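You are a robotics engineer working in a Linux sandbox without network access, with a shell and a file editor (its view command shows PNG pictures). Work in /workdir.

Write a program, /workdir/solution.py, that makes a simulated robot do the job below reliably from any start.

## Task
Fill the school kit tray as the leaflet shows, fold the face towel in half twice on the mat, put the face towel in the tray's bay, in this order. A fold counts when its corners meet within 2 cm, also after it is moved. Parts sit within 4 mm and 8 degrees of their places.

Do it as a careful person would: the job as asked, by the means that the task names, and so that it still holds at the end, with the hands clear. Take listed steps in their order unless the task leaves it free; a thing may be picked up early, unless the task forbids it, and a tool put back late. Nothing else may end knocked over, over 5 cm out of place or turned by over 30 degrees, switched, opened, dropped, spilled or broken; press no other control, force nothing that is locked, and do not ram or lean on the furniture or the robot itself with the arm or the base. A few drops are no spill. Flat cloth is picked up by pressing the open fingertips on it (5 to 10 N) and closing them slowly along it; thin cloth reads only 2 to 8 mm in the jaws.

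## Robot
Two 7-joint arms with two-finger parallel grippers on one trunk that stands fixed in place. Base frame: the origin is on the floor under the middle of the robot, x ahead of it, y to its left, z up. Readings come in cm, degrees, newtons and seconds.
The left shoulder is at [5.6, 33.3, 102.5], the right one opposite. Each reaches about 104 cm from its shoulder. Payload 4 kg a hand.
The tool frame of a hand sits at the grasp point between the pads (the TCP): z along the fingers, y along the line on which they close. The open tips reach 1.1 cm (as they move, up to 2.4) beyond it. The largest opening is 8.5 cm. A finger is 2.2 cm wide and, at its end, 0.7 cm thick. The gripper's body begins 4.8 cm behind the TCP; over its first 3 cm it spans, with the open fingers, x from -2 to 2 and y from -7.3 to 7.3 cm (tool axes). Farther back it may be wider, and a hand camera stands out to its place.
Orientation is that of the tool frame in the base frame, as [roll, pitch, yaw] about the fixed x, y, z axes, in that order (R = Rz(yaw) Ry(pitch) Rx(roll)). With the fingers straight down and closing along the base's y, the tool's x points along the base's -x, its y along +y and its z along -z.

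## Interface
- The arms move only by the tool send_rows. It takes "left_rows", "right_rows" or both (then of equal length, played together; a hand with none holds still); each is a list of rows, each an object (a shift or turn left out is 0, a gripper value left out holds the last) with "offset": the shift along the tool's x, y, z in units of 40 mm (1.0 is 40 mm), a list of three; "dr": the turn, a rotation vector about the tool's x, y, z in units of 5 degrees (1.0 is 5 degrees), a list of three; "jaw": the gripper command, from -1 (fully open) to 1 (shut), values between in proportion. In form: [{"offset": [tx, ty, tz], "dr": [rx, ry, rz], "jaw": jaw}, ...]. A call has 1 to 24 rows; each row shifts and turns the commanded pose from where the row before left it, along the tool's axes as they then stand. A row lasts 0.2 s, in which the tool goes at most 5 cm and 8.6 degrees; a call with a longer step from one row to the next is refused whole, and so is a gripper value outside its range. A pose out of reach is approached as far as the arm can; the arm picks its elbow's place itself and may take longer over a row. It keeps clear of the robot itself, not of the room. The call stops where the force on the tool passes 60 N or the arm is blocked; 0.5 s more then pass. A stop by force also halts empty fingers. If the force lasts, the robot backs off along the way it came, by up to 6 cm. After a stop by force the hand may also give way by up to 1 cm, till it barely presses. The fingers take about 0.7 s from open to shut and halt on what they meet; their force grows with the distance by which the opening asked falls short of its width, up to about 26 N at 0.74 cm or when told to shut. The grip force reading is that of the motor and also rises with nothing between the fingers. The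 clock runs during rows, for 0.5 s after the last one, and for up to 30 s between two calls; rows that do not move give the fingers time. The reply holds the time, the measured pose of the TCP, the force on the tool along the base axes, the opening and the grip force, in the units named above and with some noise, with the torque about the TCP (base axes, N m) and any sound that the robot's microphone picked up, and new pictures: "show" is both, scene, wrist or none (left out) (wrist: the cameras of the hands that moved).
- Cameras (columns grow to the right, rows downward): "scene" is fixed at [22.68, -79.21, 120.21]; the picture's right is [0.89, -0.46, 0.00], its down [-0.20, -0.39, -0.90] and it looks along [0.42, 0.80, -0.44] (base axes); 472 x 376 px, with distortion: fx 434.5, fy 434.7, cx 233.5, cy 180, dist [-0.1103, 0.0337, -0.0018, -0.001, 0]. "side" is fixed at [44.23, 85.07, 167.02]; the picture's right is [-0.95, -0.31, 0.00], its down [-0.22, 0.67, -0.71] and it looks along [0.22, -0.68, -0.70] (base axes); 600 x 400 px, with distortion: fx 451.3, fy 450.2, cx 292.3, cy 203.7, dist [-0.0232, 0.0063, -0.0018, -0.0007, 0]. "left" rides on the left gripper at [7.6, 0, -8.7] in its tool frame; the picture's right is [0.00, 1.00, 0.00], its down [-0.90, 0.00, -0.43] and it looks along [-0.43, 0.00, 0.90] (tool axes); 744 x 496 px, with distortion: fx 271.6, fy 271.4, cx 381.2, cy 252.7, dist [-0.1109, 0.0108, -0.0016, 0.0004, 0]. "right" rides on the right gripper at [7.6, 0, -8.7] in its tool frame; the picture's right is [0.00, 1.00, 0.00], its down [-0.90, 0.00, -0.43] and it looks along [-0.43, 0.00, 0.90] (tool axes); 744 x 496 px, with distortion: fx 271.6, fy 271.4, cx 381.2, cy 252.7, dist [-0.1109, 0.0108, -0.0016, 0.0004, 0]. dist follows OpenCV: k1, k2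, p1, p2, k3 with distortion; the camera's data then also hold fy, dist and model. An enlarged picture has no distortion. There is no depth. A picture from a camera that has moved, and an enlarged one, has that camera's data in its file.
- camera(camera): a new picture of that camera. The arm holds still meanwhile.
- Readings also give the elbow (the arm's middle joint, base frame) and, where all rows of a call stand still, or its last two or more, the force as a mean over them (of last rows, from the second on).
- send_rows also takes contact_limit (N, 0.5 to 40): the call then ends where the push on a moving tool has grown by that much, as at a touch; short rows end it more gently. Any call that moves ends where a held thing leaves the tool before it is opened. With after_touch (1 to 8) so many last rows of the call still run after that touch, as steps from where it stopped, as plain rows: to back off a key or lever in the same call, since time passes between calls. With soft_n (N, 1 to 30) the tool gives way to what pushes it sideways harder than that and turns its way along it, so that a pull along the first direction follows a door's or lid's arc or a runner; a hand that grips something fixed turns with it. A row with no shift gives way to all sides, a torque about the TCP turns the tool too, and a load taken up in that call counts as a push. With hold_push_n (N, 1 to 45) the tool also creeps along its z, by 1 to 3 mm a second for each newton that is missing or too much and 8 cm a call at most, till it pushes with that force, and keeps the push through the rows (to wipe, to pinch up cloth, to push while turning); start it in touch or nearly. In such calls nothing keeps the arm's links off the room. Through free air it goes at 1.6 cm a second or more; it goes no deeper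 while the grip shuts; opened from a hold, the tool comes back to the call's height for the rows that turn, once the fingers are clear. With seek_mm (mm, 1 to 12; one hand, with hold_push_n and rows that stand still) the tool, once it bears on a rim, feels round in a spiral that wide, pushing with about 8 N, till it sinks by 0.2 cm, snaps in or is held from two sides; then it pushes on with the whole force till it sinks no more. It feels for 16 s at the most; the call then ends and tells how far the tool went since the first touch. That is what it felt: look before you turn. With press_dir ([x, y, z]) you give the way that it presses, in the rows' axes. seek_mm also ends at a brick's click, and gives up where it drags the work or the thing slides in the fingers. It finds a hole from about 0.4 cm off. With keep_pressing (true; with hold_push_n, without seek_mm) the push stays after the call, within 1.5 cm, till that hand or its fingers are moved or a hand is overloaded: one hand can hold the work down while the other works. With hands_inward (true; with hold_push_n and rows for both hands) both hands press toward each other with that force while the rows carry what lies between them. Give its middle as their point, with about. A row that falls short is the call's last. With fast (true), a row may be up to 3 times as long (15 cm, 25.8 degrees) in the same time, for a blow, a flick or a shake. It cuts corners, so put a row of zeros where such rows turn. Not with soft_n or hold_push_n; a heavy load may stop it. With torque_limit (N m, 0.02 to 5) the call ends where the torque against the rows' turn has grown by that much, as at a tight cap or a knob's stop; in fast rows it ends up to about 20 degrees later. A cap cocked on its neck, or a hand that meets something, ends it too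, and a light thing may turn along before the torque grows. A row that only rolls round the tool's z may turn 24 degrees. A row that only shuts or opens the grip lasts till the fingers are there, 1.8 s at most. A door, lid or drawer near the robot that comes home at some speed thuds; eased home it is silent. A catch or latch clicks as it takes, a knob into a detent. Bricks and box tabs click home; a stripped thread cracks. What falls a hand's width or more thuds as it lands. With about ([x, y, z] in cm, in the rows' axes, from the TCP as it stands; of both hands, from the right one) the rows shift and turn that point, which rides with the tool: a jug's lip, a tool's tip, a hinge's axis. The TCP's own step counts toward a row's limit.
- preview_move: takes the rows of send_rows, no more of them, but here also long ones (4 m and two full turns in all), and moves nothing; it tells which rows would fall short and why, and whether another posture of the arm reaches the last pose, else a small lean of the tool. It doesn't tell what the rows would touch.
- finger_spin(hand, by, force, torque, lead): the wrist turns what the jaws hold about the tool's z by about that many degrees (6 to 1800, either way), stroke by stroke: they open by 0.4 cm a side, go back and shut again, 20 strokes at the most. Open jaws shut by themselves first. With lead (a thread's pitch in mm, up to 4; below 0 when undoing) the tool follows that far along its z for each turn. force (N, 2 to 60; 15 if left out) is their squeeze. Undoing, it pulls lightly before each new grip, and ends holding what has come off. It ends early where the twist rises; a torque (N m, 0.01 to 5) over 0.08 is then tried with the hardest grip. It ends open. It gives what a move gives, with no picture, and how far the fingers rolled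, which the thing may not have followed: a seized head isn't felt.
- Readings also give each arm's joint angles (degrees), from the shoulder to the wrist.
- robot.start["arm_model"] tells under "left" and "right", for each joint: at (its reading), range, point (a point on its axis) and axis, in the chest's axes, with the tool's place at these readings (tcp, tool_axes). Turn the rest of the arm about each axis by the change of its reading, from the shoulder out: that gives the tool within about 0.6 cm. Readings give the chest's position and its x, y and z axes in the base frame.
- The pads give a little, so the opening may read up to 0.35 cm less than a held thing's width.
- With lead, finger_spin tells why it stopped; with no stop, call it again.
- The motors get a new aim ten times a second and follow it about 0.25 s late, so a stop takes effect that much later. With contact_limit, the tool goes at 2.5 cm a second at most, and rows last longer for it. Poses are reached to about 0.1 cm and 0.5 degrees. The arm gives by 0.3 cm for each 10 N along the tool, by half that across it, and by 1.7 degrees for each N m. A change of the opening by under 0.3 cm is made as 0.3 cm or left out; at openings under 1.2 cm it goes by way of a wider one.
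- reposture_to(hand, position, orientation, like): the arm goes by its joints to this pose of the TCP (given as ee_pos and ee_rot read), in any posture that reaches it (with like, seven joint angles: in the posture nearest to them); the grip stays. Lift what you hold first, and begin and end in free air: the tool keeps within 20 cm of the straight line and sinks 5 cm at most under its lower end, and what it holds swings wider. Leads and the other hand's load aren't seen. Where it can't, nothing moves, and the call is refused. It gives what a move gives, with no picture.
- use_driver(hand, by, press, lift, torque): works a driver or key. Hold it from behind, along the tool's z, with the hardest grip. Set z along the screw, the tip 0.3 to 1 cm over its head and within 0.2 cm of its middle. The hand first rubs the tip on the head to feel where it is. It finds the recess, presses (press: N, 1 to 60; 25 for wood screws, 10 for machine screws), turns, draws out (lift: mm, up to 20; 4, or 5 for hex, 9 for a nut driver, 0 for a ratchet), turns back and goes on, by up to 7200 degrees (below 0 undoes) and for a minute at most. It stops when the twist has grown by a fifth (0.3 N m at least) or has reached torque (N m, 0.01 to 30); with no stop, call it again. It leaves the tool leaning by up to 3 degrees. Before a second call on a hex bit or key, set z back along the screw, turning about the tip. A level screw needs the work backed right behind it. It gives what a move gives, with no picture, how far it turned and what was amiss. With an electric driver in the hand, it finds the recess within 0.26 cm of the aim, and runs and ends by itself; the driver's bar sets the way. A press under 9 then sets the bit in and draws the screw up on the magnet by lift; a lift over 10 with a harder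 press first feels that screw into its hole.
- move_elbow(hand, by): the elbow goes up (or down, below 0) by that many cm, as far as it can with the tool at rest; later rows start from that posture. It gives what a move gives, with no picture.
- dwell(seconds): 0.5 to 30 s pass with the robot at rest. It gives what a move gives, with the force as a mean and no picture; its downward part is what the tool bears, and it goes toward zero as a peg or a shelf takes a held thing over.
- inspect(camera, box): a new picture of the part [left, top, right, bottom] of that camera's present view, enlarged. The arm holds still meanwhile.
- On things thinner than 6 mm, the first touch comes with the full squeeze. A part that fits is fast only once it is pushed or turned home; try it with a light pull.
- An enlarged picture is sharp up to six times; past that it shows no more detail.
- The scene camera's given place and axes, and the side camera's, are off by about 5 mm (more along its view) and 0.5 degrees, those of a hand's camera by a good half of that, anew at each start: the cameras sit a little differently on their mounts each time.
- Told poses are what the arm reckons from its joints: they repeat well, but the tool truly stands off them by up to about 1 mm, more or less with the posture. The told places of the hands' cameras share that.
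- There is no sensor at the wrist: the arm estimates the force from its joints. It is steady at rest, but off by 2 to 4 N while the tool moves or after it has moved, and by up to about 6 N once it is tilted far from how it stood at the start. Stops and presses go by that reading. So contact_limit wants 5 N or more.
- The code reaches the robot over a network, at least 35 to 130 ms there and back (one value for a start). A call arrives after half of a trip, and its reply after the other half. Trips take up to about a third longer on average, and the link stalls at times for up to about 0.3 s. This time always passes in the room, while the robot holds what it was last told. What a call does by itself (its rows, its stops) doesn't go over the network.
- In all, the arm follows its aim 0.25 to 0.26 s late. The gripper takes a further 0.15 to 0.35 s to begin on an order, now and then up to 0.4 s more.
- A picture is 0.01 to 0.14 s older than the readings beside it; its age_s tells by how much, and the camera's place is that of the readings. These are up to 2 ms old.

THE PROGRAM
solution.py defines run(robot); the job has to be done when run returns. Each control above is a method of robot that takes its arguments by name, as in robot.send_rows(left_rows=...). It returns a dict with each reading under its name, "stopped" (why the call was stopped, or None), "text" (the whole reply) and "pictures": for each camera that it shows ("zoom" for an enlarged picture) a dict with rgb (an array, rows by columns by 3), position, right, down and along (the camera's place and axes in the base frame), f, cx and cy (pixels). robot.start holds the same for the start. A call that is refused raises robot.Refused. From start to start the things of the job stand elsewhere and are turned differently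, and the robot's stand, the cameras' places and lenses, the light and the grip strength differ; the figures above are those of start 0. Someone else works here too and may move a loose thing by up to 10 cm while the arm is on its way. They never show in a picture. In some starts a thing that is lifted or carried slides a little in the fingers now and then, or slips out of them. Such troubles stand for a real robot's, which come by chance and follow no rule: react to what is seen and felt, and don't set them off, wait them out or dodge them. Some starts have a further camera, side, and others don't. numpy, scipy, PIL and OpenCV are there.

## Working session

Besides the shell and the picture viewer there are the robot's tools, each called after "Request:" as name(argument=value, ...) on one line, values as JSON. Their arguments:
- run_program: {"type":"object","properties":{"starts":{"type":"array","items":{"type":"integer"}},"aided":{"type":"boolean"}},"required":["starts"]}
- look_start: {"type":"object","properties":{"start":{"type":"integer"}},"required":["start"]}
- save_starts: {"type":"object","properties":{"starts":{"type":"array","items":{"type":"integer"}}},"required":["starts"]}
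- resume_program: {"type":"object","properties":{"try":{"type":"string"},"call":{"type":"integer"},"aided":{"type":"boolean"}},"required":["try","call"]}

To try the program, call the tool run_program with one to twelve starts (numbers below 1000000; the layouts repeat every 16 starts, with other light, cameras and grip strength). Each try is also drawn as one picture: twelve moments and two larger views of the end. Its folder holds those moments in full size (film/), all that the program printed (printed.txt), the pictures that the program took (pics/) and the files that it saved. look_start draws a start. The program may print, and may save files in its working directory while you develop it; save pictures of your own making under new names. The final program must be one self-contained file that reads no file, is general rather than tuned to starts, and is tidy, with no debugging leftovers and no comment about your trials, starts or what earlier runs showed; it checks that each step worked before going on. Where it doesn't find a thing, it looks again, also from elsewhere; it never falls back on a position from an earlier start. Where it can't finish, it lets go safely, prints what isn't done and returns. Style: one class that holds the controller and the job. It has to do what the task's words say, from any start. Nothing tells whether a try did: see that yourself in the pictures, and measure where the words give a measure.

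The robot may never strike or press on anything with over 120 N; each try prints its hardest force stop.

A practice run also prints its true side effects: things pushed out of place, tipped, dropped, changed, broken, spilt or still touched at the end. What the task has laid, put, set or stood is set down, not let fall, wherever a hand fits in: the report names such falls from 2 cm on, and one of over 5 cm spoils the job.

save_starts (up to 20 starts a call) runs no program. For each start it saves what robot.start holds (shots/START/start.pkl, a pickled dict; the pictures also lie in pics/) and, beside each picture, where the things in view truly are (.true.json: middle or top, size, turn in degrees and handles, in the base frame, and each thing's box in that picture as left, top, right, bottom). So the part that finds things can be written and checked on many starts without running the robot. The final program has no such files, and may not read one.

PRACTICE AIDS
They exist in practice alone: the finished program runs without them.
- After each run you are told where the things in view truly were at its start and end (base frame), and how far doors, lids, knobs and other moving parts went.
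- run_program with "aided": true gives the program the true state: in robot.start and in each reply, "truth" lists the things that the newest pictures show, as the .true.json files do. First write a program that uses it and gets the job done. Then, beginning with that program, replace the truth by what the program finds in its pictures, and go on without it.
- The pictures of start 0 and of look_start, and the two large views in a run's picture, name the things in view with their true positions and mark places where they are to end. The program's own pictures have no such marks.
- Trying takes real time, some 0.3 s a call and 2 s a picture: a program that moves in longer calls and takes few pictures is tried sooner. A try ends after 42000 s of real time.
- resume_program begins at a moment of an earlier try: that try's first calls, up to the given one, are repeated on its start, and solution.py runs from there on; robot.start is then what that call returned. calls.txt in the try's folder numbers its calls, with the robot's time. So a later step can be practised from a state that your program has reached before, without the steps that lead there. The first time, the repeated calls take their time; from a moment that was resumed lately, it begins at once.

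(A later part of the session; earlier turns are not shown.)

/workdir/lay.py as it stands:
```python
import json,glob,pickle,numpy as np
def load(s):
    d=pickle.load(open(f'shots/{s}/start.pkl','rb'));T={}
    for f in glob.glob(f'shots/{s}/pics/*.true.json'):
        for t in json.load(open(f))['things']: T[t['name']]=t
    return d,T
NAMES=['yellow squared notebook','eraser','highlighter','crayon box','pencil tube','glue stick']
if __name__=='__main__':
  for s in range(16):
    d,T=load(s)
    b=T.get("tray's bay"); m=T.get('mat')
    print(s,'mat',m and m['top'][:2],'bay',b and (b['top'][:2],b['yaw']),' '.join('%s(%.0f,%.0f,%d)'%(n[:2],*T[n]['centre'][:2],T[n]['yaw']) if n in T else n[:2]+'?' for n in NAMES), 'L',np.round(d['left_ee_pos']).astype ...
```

```bash
cd /workdir; cat src/e_parts.py
```

```text
    # ------------------------------------------------------------------ filling the tray

    def find_bench(self):
        """Finds the tray, whose first place gives the bench its frame, and calibrates the cameras over it."""
        for azimuth in (0, 40, -40):
            self.move({hand: Pose(np.array([46, 28 * SIDE[hand], 107.]), tool(azimuth, 25)) for hand in HANDS}, width=8.5)
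            if self.locate_tray([self.look(hand) for hand in HANDS]):
                break
        else:
            raise Failed('the tray is not to be seen')
        self.bench = self.tray
        for hand in ('right', 'left'):
            self.park(OTHER[hand])
            self.calibrate(hand)
        self.measure_tray('left')
        self.bench = self.tray

    def shift_tray(self, goal):
        """Slides the tray to a pose, holding the front wall of its bay; slowly, so that the parts do not rock."""
        def wall(tray, side):
            return tray @ Pose(np.array([-14.8, 0, 1.4 + tip(0)]), tool(90 * side))

        _, (hand, side) = cheapest((strain(hand, wall(self.tray, side)) + strain(hand, wall(goal, side)), (hand, side))
                                   for hand in HANDS for side in (-1, 1))
        self.park(OTHER[hand])
        for _ in range(4):
            self.travel(hand, wall(self.tray, side).shifted(14 * UP), width=2.6)
            self.measure_tray(hand)
            if norm(self.tray.p - goal.p) < 1.5 and angle_between(self.tray, goal) < 5:
                return
            self.travel(hand, wall(self.tray, side).shifted(3 * UP))
            if not self.move({hand: wall(self.tray, side)}, contact_limit=12):
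                continue
            self.grip(hand, 0)
            if self.width(hand) > .1:
                self.follow({hand: self.line(hand, self.pose(hand), wall(goal, side), .24, .5)})
                self.set_tray(goal)
            self.grip(hand, 2.6)
        raise Failed('the tray does not slide')

    def hover(self, hand, pose):
        """A pose right over another, from which the hand looks without touching anything."""
        tops = [where.apply(part_points(part, 50.))[:, 2].max() for part, where in self.places.items()
                if norm((where.p - pose.p)[:2]) < 20]
        return self.within_reach(hand, self.raised(hand, pose.shifted(2 * UP), max(tops + [TABLE + 8]) + 1.5))

    def check_bench(self, hand):
        """Makes sure that the loose parts in a hand's view are still where they were seen."""
        view = self.look(hand)
        for part, pose in self.places.items():
            shape = part_shape(part)
            if part not in self.seated and len(shape.edges(pose, view, self.in_sight(part))) > len(shape.points) / 5 \
                    and norm((pose.p - self.pose(hand).p)[:2]) < 20 \
                    and self.fit_part(part, pose, [view], (.25, .25, .1, .5, .5, 3))[1] < .25:
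                raise Moved(part)

    def take(self, part, leg):
        """Looks at a part from close by, takes it and lifts it off."""
        hand, grip = leg.hand, leg.grip
        likeness = self.places[part].inverse() @ leg.source
        self.travel(hand, self.hover(hand, self.taking_pose(leg.source, grip)), width=self.opening(grip, True))
        self.check_bench(hand)
        view = self.look(hand, self.places[part].apply(part_points(part, 50.) * [1.6, 1.2, 1]))
        tilt = .3 if self.places[part].R[2, 2] > .99 else 2
        where, support = self.fit_part(part, self.places[part], [view], (.3, .3, .08, tilt, tilt, .1 if part.round and tilt < 1 else 4))
        if support < .45:
            raise Moved(part)
        self.places[part] = where
        goal, here = self.taking_pose(where @ likeness, grip), self.pose(hand)
        level = self.within_reach(hand, Pose(at(goal.p, here.p[2]), goal.R))
        near = goal.shifted(3.6 * UP)
        self.move({hand: level}, 1.)
        arrived = self.follow({hand: self.line(hand, level, near, 1.)}, contact_limit=20) and self.move({hand: goal}, .5, contact_limit=12)
        if not arrived and norm(self.pose(hand).p - goal.p) > .5:
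            self.rise(hand, 4)
            raise Failed('the hand met something on its way to the ' + part.name)
        self.grip(hand, grip.width - .7)
        if abs(self.width(hand) - grip.width + .15) > .45:
            self.grip(hand, self.opening(grip, True))
            self.rise(hand, 4)
            raise Failed('the jaws missed the ' + part.name)
        del self.places[part]
        self.held[hand] = part, grip
        self.rise(hand, 4 if part is NOTEBOOK else 1.5, .8)

    def holding(self, hand, where):
        """The pose of a hand that puts the part that it holds at a pose."""
        return where @ self.held[hand][1].tool

    def let_go(self, hand):
        part, grip = self.held.pop(hand)
        self.places[part] = self.pose(hand) @ grip.tool.inverse()
        self.grip(hand, self.opening(grip, False))
        self.rise(hand, 3.6)

    def stand_down(self, hand, where):
        """Sets the held part down on a level surface."""
        self.travel(hand, self.holding(hand, where).shifted(4 * UP))
        self.watch(OTHER[hand])
        self.measure_held(hand, False)
        self.move({hand: self.holding(hand, where).shifted(.8 * UP)}, 1.)
        self.move({hand: self.holding(hand, where)}, .2, contact_limit=8)
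        self.let_go(hand)

    def pass_on(self, giver, where, grip):
        """Passes the held notebook to the other hand."""
        taker = OTHER[giver]
        self.travel(giver, self.holding(giver, where))
        self.watch(taker)
        self.measure_held(giver, False)
        self.move({giver: self.holding(giver, where)}, 1.)
        goal = where @ grip.tool
        back = goal.shifted(-6 * goal.R[:, 2])
        self.travel(taker, back.shifted(-8 * SIDE[giver] * Y), width=3.)
        if not (self.move({taker: back}, 2.) and self.move({taker: goal}, contact_limit=12)):
            self.move({taker: back}, 2.)
            raise Failed('the hands do not meet')
        self.grip(taker, 0)
        if self.width(taker) < .25:
            self.grip(taker, 3.)
            self.move({taker: back}, 2.)
            raise Failed('the jaws missed the notebook')
        self.held[taker] = self.held.pop(giver)[0], grip
        self.grip(giver, 3.)
        here = self.pose(giver)
        clear = here.shifted(-6 * here.R[:, 2])
        self.follow({giver: self.line(giver, here, clear, 1.5) + self.line(giver, clear, clear.shifted(8 * SIDE[giver] * Y))})

    def insert(self, hand, likeness):
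        """Lowers the held part into its socket, and sees that it has entered before it goes all the way.

        The notebook goes in corner first, and is drawn to that end of its slot before it is set upright.
        """
        part, depth = self.held[hand][0], TRAY_HEIGHT - FLOOR
        end = np.sign((likeness @ self.held[hand][1].tool).p[1]) * (part is NOTEBOOK)
        corner = place(0, end * part.size[1] / 2)

        def over(tray, height, aside=(0, 0), slide=0., tilt=0.):
            tilting = corner @ Pose(end * slide * Y, turn(X, -end * tilt)) @ corner.inverse()
            return self.holding(hand, self.seat(part, tray) @ place(*aside, height) @ tilting @ likeness)

        self.travel(hand, over(self.tray, depth + 2.5))
        self.watch(OTHER[hand])
        for aside in [(0, 0)] + sorted(itertools.product((0, -.13, .13, -.25, .25), (0,) if end else (0, -.16, .16)), key=norm):
            tray = self.measure_held(hand, True)
            self.move({hand: over(tray, depth + 1.2, aside, -.5, 5)}, 1.)
            self.move({hand: over(tray, depth + .4, aside, -.5, 5)}, .4)
            entered = self.move({hand: over(tray, depth - (.55 if end else .9), aside, -.5, 5)}, .2, contact_limit=8)
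            if entered and end:
                self.follow({hand: [over(tray, depth - down, aside, slide, tilt) for down, slide, tilt in (
                    (.55, -.1, 5), (.55, .3, 5), (.55, .3, 3.5), (.55, .3, 2), (.6, .3, 1), (.7, .2, 0), (.9, 0, 0))]}, contact_limit=10)
            tray = self.measure_held(hand, True)
            foot = self.seat(part, tray).inverse() @ self.pose(hand) @ self.held[hand][1].tool.inverse()
            if foot.apply(part_points(part, 50.))[:, 2].min() < depth - .5 and foot.p[2] < depth - .35 and foot.R[2, 2] > .997:
                self.move({hand: over(tray, .05)}, .4, contact_limit=10)
                self.let_go(hand)
                return self.check_seat(part, hand)
            self.rise(hand, 2.5)
        raise Failed('the %s does not enter its socket' % part.name)

    def check_seat(self, part, hand):
        """Looks with both hands whether a part stands on the floor of its socket."""
        self.move({hand: self.within_reach(hand, self.pose(hand).shifted(3 * UP))})
        points = np.vstack([self.seat(part).apply(part_points(part, 50.)), self.tray.apply(BLOCK.points)])
        views = [self.look(each, points) for each in (hand, OTHER[hand])]
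        for view in views:
            seen, support = self.fit_tray(self.tray, view)
            view.pose = self.tray @ seen.inverse() @ view.pose if support > .4 else view.pose
        seated, support = self.fit_seated(part, views)
        if not seated or support < .4:
            raise Moved(part)
        self.seated.append(part)
        self.set_tray(self.tray)

    def right_notebook(self):
        """Sets the notebook upright if it has come to lean in its slot."""
        for _ in range(2):
            view = self.look(self.check_tray(), self.seat(NOTEBOOK).apply(part_points(NOTEBOOK, 50.)))
            seat, others = self.seat(NOTEBOOK), self.in_sight(NOTEBOOK)
            pose, support = fit(part_shape(NOTEBOOK), seat, seat @ place(z=1.5), (.05, .15, .05, .2, 3, .2), [view], others)
            if support < .4 or angle_between(pose, seat) < 2:
                return
            holds = list(itertools.product(HANDS, self.grips(NOTEBOOK, False)))
            ends = self.best_ends(NOTEBOOK, holds, seat, self.obstacles(self.tray, self.places, NOTEBOOK), False)
            cost, hold = cheapest((cost, holds[i]) for i, (cost, _) in ends.items())
            if cost > 100:
                return
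            hand, grip = hold
            self.park(OTHER[hand])
            self.travel(hand, self.hover(hand, seat @ grip.tool), width=3.3)
            if self.move({hand: seat @ grip.tool}, contact_limit=8):
                self.grip(hand, grip.width - .3)
                self.grip(hand, 2.)
            self.rise(hand, 4)

    def put_in(self, part):
        _, legs = self.plan(part, self.tray, self.places)
        if legs is None:
            raise Failed('no hand can take the ' + part.name)
        for leg, following in zip(legs, legs[1:] + [None]):
            self.park(OTHER[leg.hand])
            if leg.hand not in self.held:
                self.take(part, leg)
            if following is None:
                self.insert(leg.hand, self.seat(part).inverse() @ leg.target)
            elif part is NOTEBOOK:
                self.pass_on(leg.hand, leg.target, following.grip)
            else:
                self.stand_down(leg.hand, leg.target)

    def empty_hands(self):
        """Sets down in the bay whatever a hand still holds."""
        for hand, (part, grip) in list(self.held.items()):
            with contextlib.suppress(Failed):
                self.park(OTHER[hand])
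                pose = self.pose(hand)
                points = (pose @ grip.tool.inverse()).apply(part_points(part, 50.))
                self.travel(hand, pose.shifted(self.tray.apply(BAY + 4.5 * UP) - at(points.mean(0), points[:, 2].min())))
                self.move({hand: self.pose(hand).shifted(-4.3 * UP)}, .3, contact_limit=6)
            if hand in self.held:
                self.let_go(hand)
                self.astray[part] = middle(part, self.places[part])

    def fill_tray(self):
        self.find_loose_parts()
        self.shift_tray(self.bench @ place(-PULL))
        for part in LEAFLET_ORDER:
            troubles = []
            while part not in self.seated:
                try:
                    self.recover(troubles)
                    if part not in self.seated:
                        self.put_in(part)
                except Failed as trouble:
                    troubles.append(trouble)
                    if len(troubles) > 7:
                        raise
        self.right_notebook()
        self.shift_tray(self.bench)

    def recover(self, troubles):
        """Finds anew what failed steps may have moved; after two failures in a row a held part is set down."""
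        if troubles and isinstance(troubles[-1], Moved):
            part = troubles[-1].part
            self.astray[part] = middle(part, self.places[part])
        for hand, (part, grip) in list(self.held.items()):
            if self.width(hand) < grip.width - .5 or isinstance(troubles[-1], Slipped):
                self.astray[part] = at(self.pose(hand).p, TABLE)
                del self.held[hand]
        if len(troubles) % 2 == 0 and NOTEBOOK in self.seated:
            self.empty_hands()
        if troubles:
            self.check_tray()
        self.find_strays()
```

```bash
cd /workdir; cat src/f_towel.py
```

```text
    # ------------------------------------------------------------------ folding the towel

    @staticmethod
    def patches(view, height):
        """The outlines of the patches of towel in a view, the largest first, taken to lie at a height over the table."""
        mask = cv2.morphologyEx(view.colours['pink'].astype(np.uint8), cv2.MORPH_OPEN, np.ones((2, 2)), anchor=(0, 0))
        pieces = sorted(cv2.findContours(mask, cv2.RETR_EXTERNAL, cv2.CHAIN_APPROX_NONE)[0], key=cv2.contourArea, reverse=True)
        if not pieces or cv2.contourArea(pieces[0]) < 800:
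            raise Failed('the towel is not to be seen')
        return [view.on_level(piece[:, 0].astype(float), TABLE + height) - height * UP for piece in pieces if cv2.contourArea(piece) > 60]

    def look_down(self, point):
        """A picture of the bench round a point, from the nearer hand."""
        over = Pose(at(point - 16 * self.bench.R[:, 0], TABLE + 25), self.bench.R @ tool(0, 28))
        hand = self.free_hand(over)
        self.travel(hand, self.within_reach(hand, over), width=8.5)
        return self.look(hand)

    def see_towel(self, around, height, size, state):
        """Finds the towel, turned nearly as `around`, and makes sure that it has the size of a state: (view, outline, pose)."""
        point = around.p
        for aside in (0, 6 * Y, -6 * Y):
            view = self.look_down(point + aside)
            outline = self.patches(view, height)[0]
            (x, y), _, angle = cv2.minAreaRect(outline[:, :2].astype(np.float32))
            cloth = place(x, y, TABLE, heading(around.R[:, 0]) + wrap(angle - heading(around.R[:, 0]), 90))
            if np.abs(np.ptp(cloth.local(outline), axis=0)[:2] - size).max() < 2.5:
                return view, outline, cloth
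            point = cloth.p
        raise Failed('the towel does not lie ' + state)

    def see_halved(self, around):
        return self.see_towel(around, 1., (TOWEL + 1.2, TOWEL / 2 + .6), 'folded in half')[1:]

    def see_folded(self, around):
        """A view of the twice folded towel, its frame (x from the four corners across it) and where those corners lie."""
        view, outline, cloth = self.see_towel(around @ place(yaw=45), 1.8, TOWEL / 2 + .8, 'folded twice')
        return view, cloth @ place(yaw=-45), self.corner(outline, cloth, -1, 1)

    @staticmethod
    def corner(outline, frame, x, y):
        """Where the outermost edges of the layers meet; the signs x and y tell the corner in a frame."""
        points = frame.local(outline) * [x, y, 1]
        near = points[norm(points - points[points[:, :2].sum(1).argmax()]) < 2.8]
        return frame.apply(near.max(0) * [x, y, 1])

    def see_corner(self, hand, frame, x, y, expected, height, tolerance):
        """Finds a corner of the towel from where a hand stands; x and y tell which one in a frame."""
        view = self.look(hand)
        near = np.vstack([np.zeros((0, 3))] + [patch for patch in self.patches(view, height) if norm(patch - expected).min() < 3.5])
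        fingers = hand_shape(round(self.width(hand), 1), 1.)  # they mirror the towel's colour
        near = near[~fingers.hides(self.pose(hand), view.pose.p, near + height * UP, .15) & (norm(near - expected) < 7)]
        if not len(near) or norm(self.corner(near, frame, x, y) - expected) > tolerance:
            raise Failed('the towel is not where it was')
        return self.corner(near, frame, x, y)

    def stance(self, hand, frames, lean, azimuths=(-90, 90), width=3.):
        """The best tool axes for fingertips that ride in a frame which takes several poses: (cost, axes)."""
        things = self.obstacles(self.tray, self.places, None)
        options = []
        for azimuth in azimuths:
            poses = [fingertips(frame.p, frame.R @ tool(azimuth, lean), 0) for frame in frames]
            cost = sum(strain(hand, pose) for pose in poses) + lean / 8
            if cost < np.inf:
                cost += sum(above(-hand_gap(pose, width, thing), -1, .3) for pose in poses for thing, _ in things)
            options.append((cost, tool(azimuth, lean)))
        return cheapest(options)

    def pinch(self, spots, layers):
        """Presses open fingertips on the towel and closes them along it; spots are the poses of the touch."""
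        for height in (3, 0):
            goals = {hand: fingertips(spot.p + (layers * .55 + height) * UP, spot.R, PINCH) for hand, spot in spots.items()}
            if not self.move(goals, width=PINCH):
                raise Failed('a hand is held up on its way to the towel')
        rows = [{}] * 3 + [{'jaw': jaw(opening)} for opening in np.linspace(PINCH, 0, 5)[1:]]
        down = -next(iter(spots.values())).R[2]
        self.on_cloth = list(spots)
        self.call('send_rows', **{hand + '_rows': rows for hand in spots}, hold_push_n=7, press_dir=down.tolist())
        self.check_layers(layers)

    def check_layers(self, layers):
        if min(map(self.width, self.on_cloth)) < LEAST_WIDTH[layers]:
            raise Slipped('not all layers of the towel are in the fingers')

    def carry(self, holds, corners, step=1.8):
        """Moves pinched cloth along a broken line of (x, y, z, yaw); holds are the fingertips' poses in the moving frame."""
        corners = np.array(corners)
        corners[:, 3] = np.unwrap(corners[:, 3], period=360)
        frames = [place(*values) for values in polyline(corners, step)]
        paths = {hand: [self.within_reach(hand, fingertips(*(frame @ hold), 0)) for frame in frames] for hand, hold in holds.items()}
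        if not self.follow(paths):
            raise Failed('the arms cannot carry the towel there')

    @contextlib.contextmanager
    def lifted(self, holds, corners, layers):
        """Lifts pinched cloth along a broken line, and lays it back as it was if that or the look that follows fails."""
        gone = 2
        try:
            self.carry(holds, corners[:2])
            self.check_layers(layers)
            gone = len(corners)
            self.carry(holds, corners[1:])
            self.check_layers(layers)
            yield
        except Failed:
            back = place(*corners[0]) @ place(-1.5, 0, .8)
            self.carry(holds, corners[1:gone][::-1] + way(back, (0, 0, 0)))
            raise

    def release(self, width):
        hands, self.on_cloth = self.on_cloth, []
        self.call('send_rows', **{hand + '_rows': [{'jaw': jaw(width)}] for hand in hands})
        self.move({hand: self.within_reach(hand, self.pose(hand).shifted(5 * UP)) for hand in hands}, 1.4)

    def plan_first_fold(self, cloth, span):
        """Chooses the edge to lift: the fold's frame, each hand's side in it, how far the edge is drawn, and the tools' axes."""
        options = []
        for frame, lean in itertools.product((cloth, cloth @ place(yaw=90)), (10, 20, 28, 35)):
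            sides = {hand: SIDE[hand] * np.sign(frame.R[1, 1]) for hand in HANDS}
            top = frame.local(self.bench.apply(MAT))[0] - 20
            stances = {hand: self.stance(hand, [frame @ place(x, side * span, z) for x, z in ((-13.5, 0), (top, 13), (top + 17, 4))], lean)
                       for hand, side in sides.items()}
            options.append((sum(cost for cost, _ in stances.values()), (frame, sides, top, {hand: R for hand, (_, R) in stances.items()})))
        cost, plan = cheapest(options)
        if cost == np.inf:
            raise Failed('the hands do not reach the towel')
        return plan

    def first_fold(self):
        """Lays one edge of the open towel on the opposite one, a hand at each corner.

        Returns the halved towel's frame, whose x is the way of the second fold, and the side of its open edges.
        """
        mat, inset = self.bench @ place(*MAT), np.array([1.6, 1.2, 0])
        span = TOWEL / 2 - inset[1] - .25
        _, outline, cloth = self.see_towel(mat, .45, TOWEL + .8, 'open')
        frame, sides, top, axes = self.plan_first_fold(cloth, span)
        onward = -np.sign(frame.local(self.tray.apply(BAY))[1] - frame.local(mat.p)[1])
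        corners = {hand: self.corner(outline, frame, -1, side) for hand, side in sides.items()}
        for hand in HANDS:
            self.travel(hand, self.within_reach(hand, fingertips(corners[hand] + 9 * UP, frame.R @ axes[hand], PINCH)), width=PINCH)
            self.elbow_up(hand, 2)
        corners = {hand: self.see_corner(hand, frame, -1, side, corners[hand], .5, 1.5) for hand, side in sides.items()}
        edge = between(corners, sides)
        self.pinch({hand: Pose(corners[hand] + edge.R @ (inset * [1, -side, 0]), edge.R @ axes[hand]) for hand, side in sides.items()}, 1)

        frame = Pose(frame.p, edge.R)
        start = frame.local(edge.p) + inset[0] * X
        aside = start[1] + np.clip(frame.local(mat.apply(-1.5 * Y))[1] - start[1], -2, 2)
        rise = way(frame, start + .2 * UP, start + [-1, 0, 5], (top, aside, 13), (top + 5, aside, 13), (top + 9, aside, 10))
        with self.lifted({hand: Pose(side * span * Y, axes[hand]) for hand, side in sides.items()}, rise, 1):
            end = between({hand: self.see_corner(hand, frame, 1, side, frame.apply([top + 21, aside + side * TOWEL / 2, 0]), .6, 5)
                           for hand, side in sides.items()}, sides)
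        gathered = top + 20.3 - frame.local(end.p)[0]  # the more cloth the jaws have gathered, the farther it unrolls
        lead = 1.05 * onward + .3  # the inner layer gains on the outer one in the second fold, so it starts behind
        end = end @ place(-4.2 - 1.1 * gathered, lead, 0, -1.3 * onward)
        slack = {hand: Pose(side * (span - .3) * Y, axes[hand]) for hand, side in sides.items()}
        self.carry(slack, rise[-1:] + way(end, (-4, 0, 6.5), (-1.5, 0, 4), (0, 0, 1.5)), 1.4)
        self.release(3.)
        self.move({hand: self.within_reach(hand, self.pose(hand).shifted([0, 5 * SIDE[hand], 6])) for hand in HANDS})
        return end @ place(-3.5, 0, 0, 90 * onward), -onward

    def second_fold(self, around, open_side):
        """Lays one end of the halved towel on the other, holding the middle of that end; returns the folded towel's frame."""
        outline, frame = self.see_halved(around)
        across = -open_side * 7.4
        start, end = (self.corner(outline, frame, x, open_side) for x in (-1, 1))
        points = [start + frame.R @ [2, across, 0], frame.p + 12 * UP, end + frame.R @ [-4, across, 3]]
        cost, (hand, axes) = cheapest((cost, (hand, axes)) for hand in HANDS for lean in (10, 20, 28, 35)
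                                      for cost, axes in [self.stance(hand, [Pose(point, frame.R) for point in points], lean)])
        if cost == np.inf:
            raise Failed('the hands do not reach the towel')
        self.park(OTHER[hand])
        self.travel(hand, self.within_reach(hand, fingertips(points[0] + frame.R @ [15, 0, 10], frame.R @ axes, 0)), width=1.3)
        before = self.see_corner(hand, frame, 1, open_side, end, 1.1, 2)
        self.move({hand: self.within_reach(hand, fingertips(points[0] + 10 * UP, frame.R @ axes, PINCH))}, width=PINCH)
        spot = Pose(self.see_corner(hand, frame, -1, open_side, start, .6, 2), frame.R) @ place(INSET, across)
        holds = {hand: Pose(np.zeros(3), axes)}
        self.pinch({hand: spot @ holds[hand]}, 2)

        rise = way(spot, (0, 0, .5), (.5, 0, 5), (6, 0, 10.5), (12, 0, 12), (15, 0, 10))
        with self.lifted(holds, rise, 2):
            view, behind = self.look(hand), spot.apply(box_points((0, -7, .4), (5, 7, .5), 1.))
            if view.read(view.colours['pink'].astype(np.float32), view.project(behind)[None]).mean() > .1:
                raise Failed('a layer of the towel has stayed behind')
            end = Pose(self.see_corner(hand, frame, 1, open_side, end, 1.1, 5), frame.R)
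        gathered = end.local(before)[0]
        end = end @ place(.25 * (open_side > 0) - INSET - .25 - .9 * gathered, across + .4 * open_side)
        self.carry(holds, rise[-1:] + way(end, (-3.5, 0, 7), (-1.2, 0, 4.5), (0, 0, 2.5)), 1.4)
        self.release(3.5)
        return end @ place(-4, 0, 0, 180 + 45 * open_side)

    # ------------------------------------------------------------------ putting the towel in the bay

    def front_edge(self, view):
        """A frame like the bench's, on the edge where the bright table top ends."""
        offsets = np.arange(FRONT_EDGE - 6, FRONT_EDGE + 6, .05)
        centre = self.bench.local(view.pose.p)[1]
        grid = self.bench.apply([[(u, centre + v, 0) for u in offsets] for v in range(-24, 25, 2)])
        light = np.median(view.read(view.rgb.sum(2, np.float32), view.project(grid)), 0)
        return self.bench @ place(offsets[ndimage.gaussian_filter1d(light, 4, order=1).argmax()])

    def slide(self, *poses):
        """Slides the folded towel from its pose through others, pressing the open fingertips on its middle."""
        frames = [pose.shifted(2 * UP) for start, end in zip(poses, poses[1:]) for pose in [start] + arc(start, end, 6, 30)]
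        cost, (hand, axes) = cheapest((cost, (hand, axes)) for hand in HANDS for lean in (0, 12, 24)
                                      for cost, axes in [self.stance(hand, frames, lean, range(0, 360, 15), 6.)])
        if cost == np.inf:
            raise Failed('the hands do not reach the towel')
        self.park(OTHER[hand])
        self.travel(hand, self.within_reach(hand, fingertips(poses[0].p + 6 * UP, poses[0].R @ axes, 6)), width=6)
        self.move({hand: fingertips(poses[0].p + 2.2 * UP, poses[0].R @ axes, 6)}, 2.)
        for start, end in zip(poses, poses[1:]):
            held = start.inverse() @ self.pose(hand)
            rows = [{}] * 3 + self.rows(hand, [frame @ held for frame in arc(start, end, 1.5, 7.5)])
            self.call('send_rows', **{hand + '_rows': rows[:24]}, hold_push_n=8, press_dir=(-axes[2]).tolist())
        with contextlib.suppress(Slipped):  # cloth that bulges between the fingers counts as held
            self.move({hand: self.pose(hand).shifted(2 * UP)}, 1., width=6.5)
        self.rise(hand, 4, 2.)

    def plan_stowing(self, edge):
        """Chooses the hand, the spot on the table's edge, the tool's axes, and the frame in the bay to lay the towel along."""
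        options = []
        for hand, v, side, lean, yaw in itertools.product(HANDS, (24, 29, 34), (-90, 90), (-30, -20, -10, 0, 10), (-45, 45)):
            spot, axes, bay = edge @ place(0, v), tool(side, lean), self.tray @ place(*BAY, yaw)
            cost = np.mean([strain(hand, tilted(frame, x, z, min(tilt, 55), width, axes))
                            for frame, keys in ((spot, CLAMPING + LIFTING), (bay, LAYING + LEAVING)) for x, z, tilt, width in keys])
            options.append((cost + (lean / 40) ** 2, (hand, spot, axes, bay)))
        cost, plan = cheapest(options)
        if cost == np.inf:
            raise Failed('no hand can take the towel to the bay')
        return plan

    def overhang(self, cloth, corner, spot):
        """Slides the folded towel till its four corners stand out over the table's edge; returns the spot where they do."""
        for _ in range(4):
            beyond, aside, _ = spot.local(corner)
            if abs(beyond + OVERHANG) < .8 and abs(aside) < 4 and angle_between(cloth, spot) < 12:
                return spot @ place(0, aside)
            goal = spot @ place(norm(cloth.p - corner) - OVERHANG)
            self.slide(cloth, *[Pose((goal @ place(6)).p, cloth.R)] * int(goal.local(cloth.p)[0] > 8), goal)
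            _, cloth, corner = self.see_folded(goal)
            self.folded = cloth
        raise Failed('the towel does not slide')

    def stow(self):
        """Clamps all four corners of the folded towel at the table's edge, and lays the towel in the bay."""
        self.check_tray()
        view, cloth, corner = self.see_folded(self.folded)
        if np.abs(self.tray.local(cloth.p)[:2]).max() < 15:
            return
        hand, spot, axes, bay = self.plan_stowing(self.front_edge(view))
        spot = self.overhang(cloth, corner, spot)
        clamping, lifting, laying, leaving = ([tilted(frame, *key, axes) for key in keys]
                                              for frame, keys in ((spot, CLAMPING), (spot, LIFTING), (bay, LAYING), (bay, LEAVING)))
        self.park(OTHER[hand])
        self.travel(hand, clamping[0], width=8.5)
        try:
            self.sweep(hand, clamping[1:-1], 1.3)
            self.sweep(hand, clamping[-1:], 1.2, width=CLAMPING[-1][3])
            self.grip(hand, 0)
            self.on_cloth = [hand]
            self.check_layers(4)
        except Failed:
            self.on_cloth = []
            self.sweep(hand, [clamping[-2], clamping[1], clamping[0]], 1.3, width=8.5)
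            raise
        self.sweep(hand, lifting + laying[:1], 2.)
        self.check_layers(1)
        self.sweep(hand, laying[1:], 1.3)
        self.on_cloth = []
        self.sweep(hand, leaving[:1], .5, width=LEAVING[0][3])
        self.sweep(hand, leaving[1:], 1.3)
        self.folded = bay

    def check_bay(self):
        _, cloth, _ = self.see_folded(self.folded)
        if np.abs(self.tray.local(cloth.p) - BAY).max() > (BAY_SIZE - TOWEL / 2) / 2 + .5:
            raise Failed('the towel does not lie within the bay')

    # ------------------------------------------------------------------ the job

    def put_towel_down(self):
        """Lowers the hands that hold the towel to the bench, and opens them."""
        if self.on_cloth:
            with contextlib.suppress(Failed):
                self.move({hand: Pose(at(self.pose(hand).p, min(self.pose(hand).p[2], TABLE + 5)), self.pose(hand).R)
                           for hand in self.on_cloth}, contact_limit=8)
            self.release(3.5)

    def persist(self, step, *arguments):
        """Runs a step with the towel; after a failure the hands let go, and the step begins anew with a fresh look."""
        for _ in range(3):
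            with contextlib.suppress(Failed):
                return step(*arguments)
            self.put_towel_down()
        return step(*arguments)

    def clear_up(self):
        """Lets go of everything, leaves the tray where it stood and takes the hands away."""
        steps = [self.put_towel_down, self.empty_hands] + [functools.partial(self.park, hand) for hand in HANDS]
        if self.bench and norm(self.tray.p - self.bench.p) > 4:
            steps.insert(2, functools.partial(self.shift_tray, self.bench))
        for step in steps:
            with contextlib.suppress(Failed, self.robot.Refused):
                step()

    def work(self):
        to_do = ['fill the tray', 'fold the towel', 'put the towel in the bay']
        try:
            self.find_bench()
            self.fill_tray()
            to_do.pop(0)
            self.folded = self.persist(self.second_fold, *self.persist(self.first_fold))
            self.see_folded(self.folded)
            to_do.pop(0)
            self.persist(self.stow)
            self.check_bay()
        except (Failed, self.robot.Refused) as trouble:
            print('Not done: %s (%s).' % ('; '.join(to_do), trouble))
        else:
            print('Done: the tray is filled, and the towel lies folded in its bay.')
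        self.clear_up()
```

```bash
cd /workdir; cat src/dev.py src/dev2.py src/x0.py src/x11.py src/x10.py src/x3.py; cat ed.py
```

```text
import pickle, time, builtins
np.set_printoptions(suppress=True, precision=2, linewidth=220)
_log = open('log.txt', 'w')
def log(*a): builtins.print(*a, file=_log, flush=True)
TRUE = {NOTEBOOK: 'yellow squared notebook', ERASER: 'eraser', HIGHLIGHTER: 'highlighter', CRAYONS: 'crayon box', TUBE: 'pencil tube', GLUE: 'glue stick'}
def txt(pose): return '%s yaw %.1f tilt %.1f' % (pose.p, heading(pose.R[:, 0]), np.degrees(np.arccos(min(1, pose.R[2, 2]))))
class Logged(KitPacker):
    n = 0; tag = ''
    def __init__(self, robot):
        super().__init__(robot); self.shots = []; self.t0 = time.time(); self.known = {}; self.note(robot.start)
    def note(self, r):
        for t in r.get('truth', []): self.known[t['name']] = t
    def call(self, control, **a):
        self.n += 1
        slip = None
        try: r = super().call(control, **a)
        except self.robot.Refused as e:
            log(self.n, control, 'REFUSED', e); raise
        except Failed as e:
            slip = e; r = self.state; r['pictures'] = {}
        self.note(r)
        extra = [l for l in r['text'].split('\n') if not l.startswith(('left_', 'right_', 'time', 'chest', 'truth')) and 'joints allow' not in l]
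        for h in HANDS:
            if h + '_rows' in a or a.get('hand') == h:
                s = self.state
                log(self.n, 't%.0f' % s['time'], control[:4], len(a.get(h + '_rows', [])), h[0].upper(), self.pose(h).p, 'F', s[h + '_contact_force'], 'w', s[h + '_grip_width'], s[h + '_grip_force'], 'q', np.round(s[h + '_joint angles']).astype(int).tolist(), r['stopped'] or '', *extra)
        for cam, p in (r.get('pictures') or {}).items():
            self.shots.append(dict(n=self.n, cam=cam, of=a.get('camera', cam), box=a.get('box'), tag=self.tag, pic={k: v for k, v in p.items() if k != 'rgb'}, truth=r.get('truth'),
                                   poses={h: tuple(self.pose(h)) for h in HANDS}, widths={h: self.width(h) for h in HANDS}, tray=self.tray and tuple(self.tray),
                                   places={q.name: tuple(v) for q, v in self.places.items()}, extra=getattr(self, 'extra', None)))
            pickle.dump(self.shots, open('shots.pkl', 'wb'))
            log(self.n, 'picture', cam, self.tag)
        if slip: raise slip
        return r
    def follow(self, paths, **k):
        ok = super().follow(paths, **k)
        for h, p in paths.items():
            e = p[-1].inverse() @ self.pose(h)
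            a = Rotation.from_matrix(e.R).as_rotvec(degrees=True) @ p[-1].R.T
            log('      err', self.pose(h).p - p[-1].p, a)
        return ok
    def plan(self, part, tray, places):
        c, legs = super().plan(part, tray, places)
        log('PLAN', part.name, '%.0f' % c, ' + '.join('%s lean %d az %d->%d skew %g' % (l.hand, l.grip.lean, heading(((l.source or l.target) @ l.grip.tool).R[:, 1]) + 90, heading((l.target @ l.grip.tool).R[:, 1]) + 90, l.grip.skew) for l in legs or []))
        return c, legs
    def tp(self, part):
        t = self.known.get(TRUE[part])
        return t and (np.array(t['centre']), t['tilt'], t['yaw'])
    def cmp(self, part, pose):
        t = self.tp(part)
        return '%s %s' % (part.name, txt(pose)) + (' | centre err %s true tilt %s yaw %s' % (pose.apply(part.size[2] / 2 * UP) - t[0], t[1], t[2]) if t else '')
    def step(self, name, *a):
        self.tag = name; log('==', name, *a, 'real %.0f' % (time.time() - self.t0))
    def set_tray(self, pose):
        super().set_tray(pose); b = self.known.get("tray's bay")
        log('   tray', txt(self.tray), *(('err', self.tray.apply(BAY)[:2] - b['top'][:2], '%.1f' % wrap(heading(self.tray.R[:, 0]) - b['yaw'] - 90, 180)) if b else ()))
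    def calibrate(self, hand):
        self.step('calibrate'); old = self.mount[hand]; super().calibrate(hand); d = old.inverse() @ self.mount[hand]
        log('   mount', hand, d.p, Rotation.from_matrix(d.R).as_rotvec(degrees=True))
    def find_loose_parts(self):
        self.step('survey'); super().find_loose_parts()
        for p in self.places: log('   found', self.cmp(p, self.places[p]))
    def examine(self, part, point):
        self.step('examine', part.name, point); r = super().examine(part, point)
        log('   examined', r and self.cmp(part, self.places[part])); return r
    def unwind(self, hand): self.step('unwind'); print('[unwind]', end=' '); super().unwind(hand)
    def locate(self, part, *a):
        r = super().locate(part, *a); log('   locate', part.name, '%.2f' % r[0], r[1] and txt(r[1])); return r
    def shift_tray(self, goal): self.step('shift'); super().shift_tray(goal)
    def take(self, part, leg): self.step('take ' + part.name); super().take(part, leg)
    def insert(self, hand, likeness): self.step('insert'); super().insert(hand, likeness)
    def pass_on(self, *a): self.step('pass'); super().pass_on(*a)
    def stand_down(self, *a): self.step('stand down'); super().stand_down(*a)
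    def check_seat(self, part, hand):
        self.step('check seat')
        try: super().check_seat(part, hand)
        finally: log('RESULT', self.cmp(part, self.seat(part)))
    def measure_held(self, hand, at_tray):
        part, old = self.held[hand]; r = super().measure_held(hand, at_tray); new = self.held[hand][1]
        d = old.tool.inverse() @ new.tool
        log('   HELD', self.cmp(part, self.pose(hand) @ new.tool.inverse()), 'change', d.p, Rotation.from_matrix(d.R).as_rotvec(degrees=True)); return r
    def recover(self, troubles):
        if troubles: self.step('recover', troubles[-1]); print('[%d: %s]' % (len(self.seated), troubles[-1]), end=' ')
        super().recover(troubles)
    def mark(self, tag, hand=None):
        if hand: self.tag = tag; self.call('camera', camera=hand)
        t = self.known.get('face towel')
        if not t: return
        C = np.array(t['own_corners']); sp = norm(C[:, None, :2] - C[None, :, :2]).max()
        log('TOWEL', tag, C.tolist(), t['top_z'], t['lies_open'], 'spread %.1f' % sp); self.marks[tag] = C; return sp
    marks = {}
    def peek(self, tag, point):
        pic = self.robot.start['pictures']['scene']; c = View(pic, camera_pose(pic), []).project(point); self.tag = tag
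        c = np.clip(c, [62, 50], [409, 325])
        self.call('inspect', camera='scene', box=[int(x) for x in np.r_[c - [62, 50], c + [62, 50]]]); self.mark(tag)
    def pinch(self, spots, layers):
        try: super().pinch(spots, layers)
        finally: log('PINCH', [self.width(h) for h in spots]); self.peek('pinched%d' % layers, list(spots.values())[-1].p)
    def release(self, width):
        self.peek('down%d' % len(self.on_cloth), self.pose(self.on_cloth[-1]).p); super().release(width)
    def check_layers(self, layers):
        log('CLAMP' if layers == 4 else 'LAYERS', *[self.width(h) for h in self.on_cloth])
        if layers == 4: self.peek('clamped', self.pose(self.on_cloth[0]).p)
        super().check_layers(layers)
    def sweep(self, hand, poses, step, **k):
        if step == .5: self.peek('laid', self.pose(hand).p)
        if len(poses) == len(LAYING) - 1 and self.on_cloth:
            super().sweep(hand, poses[:2], step, **k); self.peek('hanging', self.pose(hand).p - 10 * UP); poses = poses[2:]
        super().sweep(hand, poses, step, **k)
    def see_towel(self, around, height, size, state):
        self.step('see towel'); r = super().see_towel(around, height, size, state); log('   cloth', txt(r[2]), np.ptp(r[2].local(r[1]), axis=0)[:2]); self.mark('seen%.1f' % height); return r
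    def see_corner(self, hand, frame, x, y, expected, height, tol):
        self.tag = 'corner'; r = super().see_corner(hand, frame, x, y, expected, height, tol); t = self.known.get('face towel')
        if t:
            d = (r - np.array(t['own_corners'])) @ frame.R; log('   CORNER', hand, x, y, 'vs expected', (r - expected) @ frame.R, 'vs truth', *[(i, d[i, :2]) for i in range(4) if norm(d[i, :2]) < 4])
        return r
    def plan_stowing(self, edge):
        r = super().plan_stowing(edge); log('STOW', r[0], self.bench.local(r[1].p), r[2][2], heading(r[3].R[:, 0] @ self.tray.R)); return r
    def overhang(self, cloth, corner, spot):
        r = super().overhang(cloth, corner, spot); log('SLID', spot.local(r.p)); return r
    def put_towel_down(self):
        import sys, traceback
        if self.tag != 'end': log('TROUBLE', getattr(self, 'last', None)); print('[towel: %s]' % getattr(self, 'last', None), end=' ')
        super().put_towel_down()
    def right_notebook(self):
        if P.get('lean'):
            seat = self.seat(NOTEBOOK); holds = list(itertools.product(HANDS, self.grips(NOTEBOOK, False)))
            ends = self.best_ends(NOTEBOOK, holds, seat, self.obstacles(self.tray, self.places, NOTEBOOK), False)
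            cost, (hand, grip) = cheapest((cost, holds[i]) for i, (cost, _) in ends.items()); self.park(OTHER[hand])
            self.travel(hand, self.hover(hand, seat @ grip.tool), width=3.3); self.move({hand: seat @ grip.tool}, contact_limit=8)
            self.move({hand: (seat @ grip.tool).shifted(P['lean'] * 1.95 * seat.R[:, 0])}, .2); self.move({hand: seat @ grip.tool}, .4); self.rise(hand, 4)
        self.step('right notebook'); super().right_notebook()
    def clear_up(self): self.step('end'); super().clear_up()
    def check_bay(self):
        try: super().check_bay()
        finally:
            t = self.known.get('face towel'); log('INBAY', t and self.tray.local(t['centre']) - BAY); self.peek('final', self.tray.p)
def _noted(name):
    def f(self, *a):
        try: return getattr(KitPacker, name)(self, *a)
        except Failed as e:
            import traceback; self.last = e; log(traceback.format_exc()); raise
    setattr(Logged, name, f)
for _n in ('first_fold', 'second_fold', 'stow', 'put_in', 'fill_tray'): _noted(_n)
P = {}
_fit = fit
def fit(shape, pose, frame, spread, views, others):
    t = time.process_time(); r = _fit(shape, pose, frame, spread, views, others); d = frame.inverse() @ r[0] @ pose.inverse() @ frame
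    if len(views) < 3 and spread[0] != .5: log('      fit support %.2f' % r[1], d.p, Rotation.from_matrix(d.R).as_rotvec(degrees=True), '%.1fs' % (time.process_time() - t))
    return r
def run(robot):
    import traceback
    b = Logged(robot); log('P', P)
    try: b.work()
    except Exception as e:
        log(traceback.format_exc()); print('CRASH', repr(e))
def run(robot):
    import traceback
    P['lean'] = [0, 1, -1][int(robot.start['pictures']['scene']['rgb'].sum()) % 3]
    b = Logged(robot); log('P', P)
    try: b.work()
    except Exception as e:
        log(traceback.format_exc()); print('CRASH', repr(e))
def run(robot):
    import traceback
    b = Logged(robot)
    def tilt():
        pic = robot.start['pictures']['scene']; c = View(pic, camera_pose(pic), []).project(b.seat(NOTEBOOK).p + 7 * UP); c = np.clip(c, [62, 50], [409, 325])
        b.call('inspect', camera='scene', box=[int(x) for x in np.r_[c - [62, 50], c + [62, 50]]])
        return b.known['yellow squared notebook']['tilt']
    def shift(goal, v):
        self = b
        def wall(tray, side): return tray @ Pose(np.array([-14.8, 0, 1.4 + tip(0)]), tool(90 * side))
        _, (hand, side) = cheapest((strain(hand, wall(self.tray, side)) + strain(hand, wall(goal, side)), (hand, side)) for hand in HANDS for side in (-1, 1))
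        self.park(OTHER[hand])
        self.travel(hand, wall(self.tray, side).shifted(14 * UP), width=2.6)
        self.measure_tray(hand)
        self.travel(hand, wall(self.tray, side).shifted(3 * UP))
        self.move({hand: wall(self.tray, side)}, contact_limit=12)
        self.grip(hand, 0); t1 = tilt()
        here, there = self.pose(hand), wall(goal, side)
        if v == 'A': path = self.line(hand, here, there, .7, 1.5)
        if v == 'C': path = self.line(hand, here, there, .25, 1.5)
        if v == 'B':
            fine = self.line(hand, here, there, .01, 1.5)
            path = [fine[int(t * (len(fine) - 1))] for t in (1 - np.cos(np.linspace(0, np.pi, 25)[1:])) / 2]
        self.follow({hand: path}); t2 = tilt()
        self.set_tray(goal); self.grip(hand, 2.6); t3 = tilt()
        print(v, '+' if goal is b.bench else '-', t1, t2, t3, end=' | ')
    try:
        b.find_bench(); b.find_loose_parts(); b.shift_tray(b.bench @ place(-PULL)); b.find_strays(); b.put_in(NOTEBOOK)
        print(tilt(), end=' | ')
        for k, v in enumerate('CCBBCCBBAAA'):
            shift(b.bench @ place(-PULL) if k % 2 else b.bench, v)
    except Exception as e:
        log(traceback.format_exc()); print('ERROR', repr(e))
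def run(robot):
    import traceback
    b = Logged(robot)
    try:
        b.find_bench(); b.fill_tray()
        for h in HANDS: b.park(h)
    except Exception as e:
        log(traceback.format_exc()); print('ERROR', repr(e))
    print('seated', len(b.seated), 'calls', b.n, 'sim', b.state['time'], 'real', round(time.time() - b.t0))
def edit(p, *pairs):
    p='/workdir/src/'+p; s=open(p).read()
    for a,b in pairs:
        assert s.count(a)==1,(p,a,s.count(a)); s=s.replace(a,b)
    open(p,'w').write(s)
def method(p,name,text):
    """replace a method (or top-level function) by text"""
    import re
    p='/workdir/src/'+p; s=open(p).read()
    m=re.search(r'^((?: {4})?)(@\w+[^\n]*\n\1)?def %s\('%name,s,re.M); ind=m[1]
    e=re.compile(r'\n\n+(?=%s\S)'%ind).search(s,m.end())
    end=e.start() if e else len(s.rstrip('\n'))
    new=s[:m.start()]+text.strip('\n')+s[end:] if text.strip() else s[:m.start()].rstrip('\n')+s[end:]
    open(p,'w').write(new)
```

```bash
cd /workdir; ls runs | tail -15; grep -c "meet the other" runs/04[0-2]*/log.txt runs/03[5-9]*/log.txt 2>/dev/null | grep -v ":0"; grep -n "PLAN\|meet the other" runs/042*247*/log.txt | cut -c1-330 | head -20; cat tlie.py; cat tplan.py | head -60
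```

```text
041_start226
041_start227
041_start229
042_start242
042_start243
042_start246
042_start247
042_start248
042_start249
042_start251
042_start255
042_start258
042_start262
042_start263
042_start265
runs/042_start247/log.txt:24
runs/042_start263/log.txt:24
81:PLAN notebook 1 left lean 20 az -7->-44 skew 0
141:PLAN eraser 8 left lean 10 az -46->-44 skew 0
201:PLAN highlighter 20 left lean 42 az 158->45 skew 0
261:PLAN crayon box 3 left lean 0 az 6->45 skew 0
320:PLAN pencil tube 4 left lean 20 az 101->45 skew 0
379:PLAN glue stick 13 right lean 42 az 80->60 skew 0
383:205 t342 send 24 R [25.14 51.35 91.77] F [-2.5, -1.0, 2.7] w 3.6 0.0 q [82, 59, 16, 49, -27, 33, 19]  right hand out of reach, approached as far as the arm can: row 22 (row 22: the arm would meet the other arm; short by 2.2 cm and 1.0 degrees)
386:206 t343 send 2 R [25.12 51.36 91.75] F [-2.5, -1.0, 2.7] w 3.6 0.1 q [82, 59, 16, 49, -27, 33, 19]  right hand out of reach, approached as far as the arm can: row 1 (row 1: the arm would meet the other arm; short by 3.6 cm and 0.0 degrees)
391:209 t356 send 24 R [24.87 49.95 92.91] F [-2.3, -1.1, 2.0] w 3.6 0.0 q [70, 58, -16, 50, 18, 34, -8]  right hand out of reach, approached as far as the arm can: row 23 (row 23: the arm would meet the other arm; short by 3.6 cm and 4.0 degrees)
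416:PLAN glue stick 13 right lean 42 az 80->60 skew 0
418:213 t368 send 21 R [25.48 52.01 91.75] F [-1.9, -0.6, 2.1] w 3.6 0.0 q [72, 61, -14, 45, 17, 34, -6]  right hand out of reach, approached as far as the arm can: row 16 (row 16: the arm would meet the other arm; short by 1.9 cm and 1.0 degrees)
421:214 t369 send 2 R [25.43 52.02 91.79] F [-2.5, -0.8, 2.5] w 3.6 0.2 q [72, 61, -14, 45, 17, 33, -6]  right hand out of reach, approached as far as the arm can: row 1 (row 1: the arm would meet the other arm; short by 3.6 cm and 0.0 degrees)
426:217 t382 send 24 R [24.72 49.7  93.32] F [-1.2, -0.8, 3.1] w 3.6 0.0 q [70, 57, -16, 51, 17, 33, -8]  right hand out of reach, approached as far as the arm can: row 23 (row 23: the arm would meet the other arm; short by 3.9 cm and 4.0 degrees)
451:PLAN glue stick 13 right lean 42 az 80->60 skew 0
453:221 t394 send 21 R [25.42 52.14 91.84] F [-2.8, -0.6, 2.7] w 3.6 0.0 q [72, 61, -15, 45, 17, 34, -6]  right hand out of reach, approached as far as the arm can: row 16 (row 16: the arm would meet the other arm; short by 1.9 cm and 1.0 degrees)
456:222 t395 send 2 R [25.42 52.11 91.89] F [-2.5, 0.4, 1.9] w 3.6 0.1 q [72, 61, -15, 45, 17, 33, -6]  right hand out of reach, approached as far as the arm can: row 1 (row 1: the arm would meet the other arm; short by 3.5 cm and 0.0 degrees)
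461:225 t407 send 24 R [24.87 49.97 93.17] F [-1.7, -0.5, 3.0] w 3.6 0.0 q [70, 58, -16, 50, 18, 34, -8]  right hand out of reach, approached as far as the arm can: row 23 (row 23: the arm would meet the other arm; short by 3.6 cm and 4.0 degrees)
486:PLAN glue stick 13 right lean 42 az 80->60 skew 0
488:229 t420 send 21 R [25.44 51.68 92.01] F [-1.7, -0.2, 2.5] w 3.6 0.1 q [71, 60, -15, 46, 17, 33, -5]  right hand out of reach, approached as far as the arm can: row 16 (row 16: the arm would meet the other arm; short by 2.2 cm and 1.0 degrees)
491:230 t421 send 2 R [25.44 51.66 92.6 ] F [-2.4, 0.2, 1.7] w 3.6 0.0 q [71, 60, -15, 46, 16, 34, -5]  right hand out of reach, approached as far as the arm can: row 1 (row 1: the arm would meet the other arm; short by 2.9 cm and 0.0 degrees)
import sys,time,pickle
exec(open("src/a_head.py").read()+open("src/a_see.py").read()+'class Job:\n    held={}\n'+open('src/d_plan.py').read())
np.set_printoptions(precision=1,suppress=True)
st=sys.argv[1]; S=pickle.load(open('runs/038_start%s/shots.pkl'%st,'rb')); P={p.name:p for p in LEAFLET_ORDER}
j=Job(); j.bench=Pose(*[s for s in S if s['tag']=='survey'][0]['tray']); first=[s for s in S if s['tag']=='shift'][0]
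j.tray=j.bench@place(-PULL); base={P[k]:Pose(*v) for k,v in first['places'].items()}; j.stand=base[NOTEBOOK]
rng=np.random.default_rng(int(st))
def show(part,places):
    t0=time.time(); c,legs=j.plan(part,j.tray,places)
    print(st,part.name,j.bench.local(middle(part,places[part])),'%.0f'%heading(places[part].R[:,2]@j.bench.R),'-> %.0f'%c,' + '.join('%s%d%s'%(l.hand[0],l.grip.lean,'_' if l.target.R[2,2]<.7 else '') for l in legs or []),'%.0fs'%(time.time()-t0),flush=True)
if st=='204': show(ERASER,{P[k]:Pose(*v) for k,v in [s for s in S if s['n']>140 and s['tag']=='take eraser'][0]['places'].items()})
for k in range(int(sys.argv[2])):
    i=rng.integers(1,6); part=LEAFLET_ORDER[i]; places={**base,**{p:j.seat(p) for p in LEAFLET_ORDER[:i]}}
    inbay=rng.random()<.5; r=9.4-part.size[2]/2-.5
    spot=j.tray@place(-5+rng.uniform(-r,r),rng.uniform(-r,r),FLOOR) if inbay else j.bench@place(rng.uniform(-14,10),rng.uniform(17,45),.6)
    places[part]=spot@place(yaw=rng.uniform(0,360))@stances(part)[1].shifted(-part.size[2]/2*X); show(part,places)
import sys,time
exec(open("src/a_head.py").read()+'class Job:\n    held={}\n'+open('src/d_plan.py').read())
from lay import load,NAMES
np.set_printoptions(precision=1,suppress=True)
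pull=float(sys.argv[1])
for s in map(int,sys.argv[2:]):
    d,T=load(s); j=Job(); b=T["tray's bay"]; j.bench=place(*b['top'][:2],TABLE,b['yaw']+90)@place(5)
    j.tray=j.bench@place(-pull)
    places={p:place(*T[n]['centre'][:2],T[n]['foot_top_z'][0],T[n]['yaw']+90) for p,n in zip(LEAFLET_ORDER,NAMES)}
    j.stand=places[NOTEBOOK]; out=[];t0=time.time()
    for p in LEAFLET_ORDER:
        c,legs=j.plan(p,j.tray,places)
        out.append('%s %.0f '%(p.name[:2],c)+'+'.join('%s%d/%d%s'%(l.hand[0].upper(),l.grip.lean,heading((l.target@l.grip.tool).R[:,1])+90,('s%g'%l.grip.skew if l.grip.skew else '')+('_' if l.grip.cost-(l.grip.lean/40)**2-l.grip.width/3>1 and p is not NOTEBOOK else '')) for l in legs or [] if l)+('T' if legs and len(legs)>1 and legs[0].target.p[2]==TABLE else ''))
        places[p]=j.seat(p)
    print(s,' | '.join(out),'%.0fs'%(time.time()-t0),flush=True)
```

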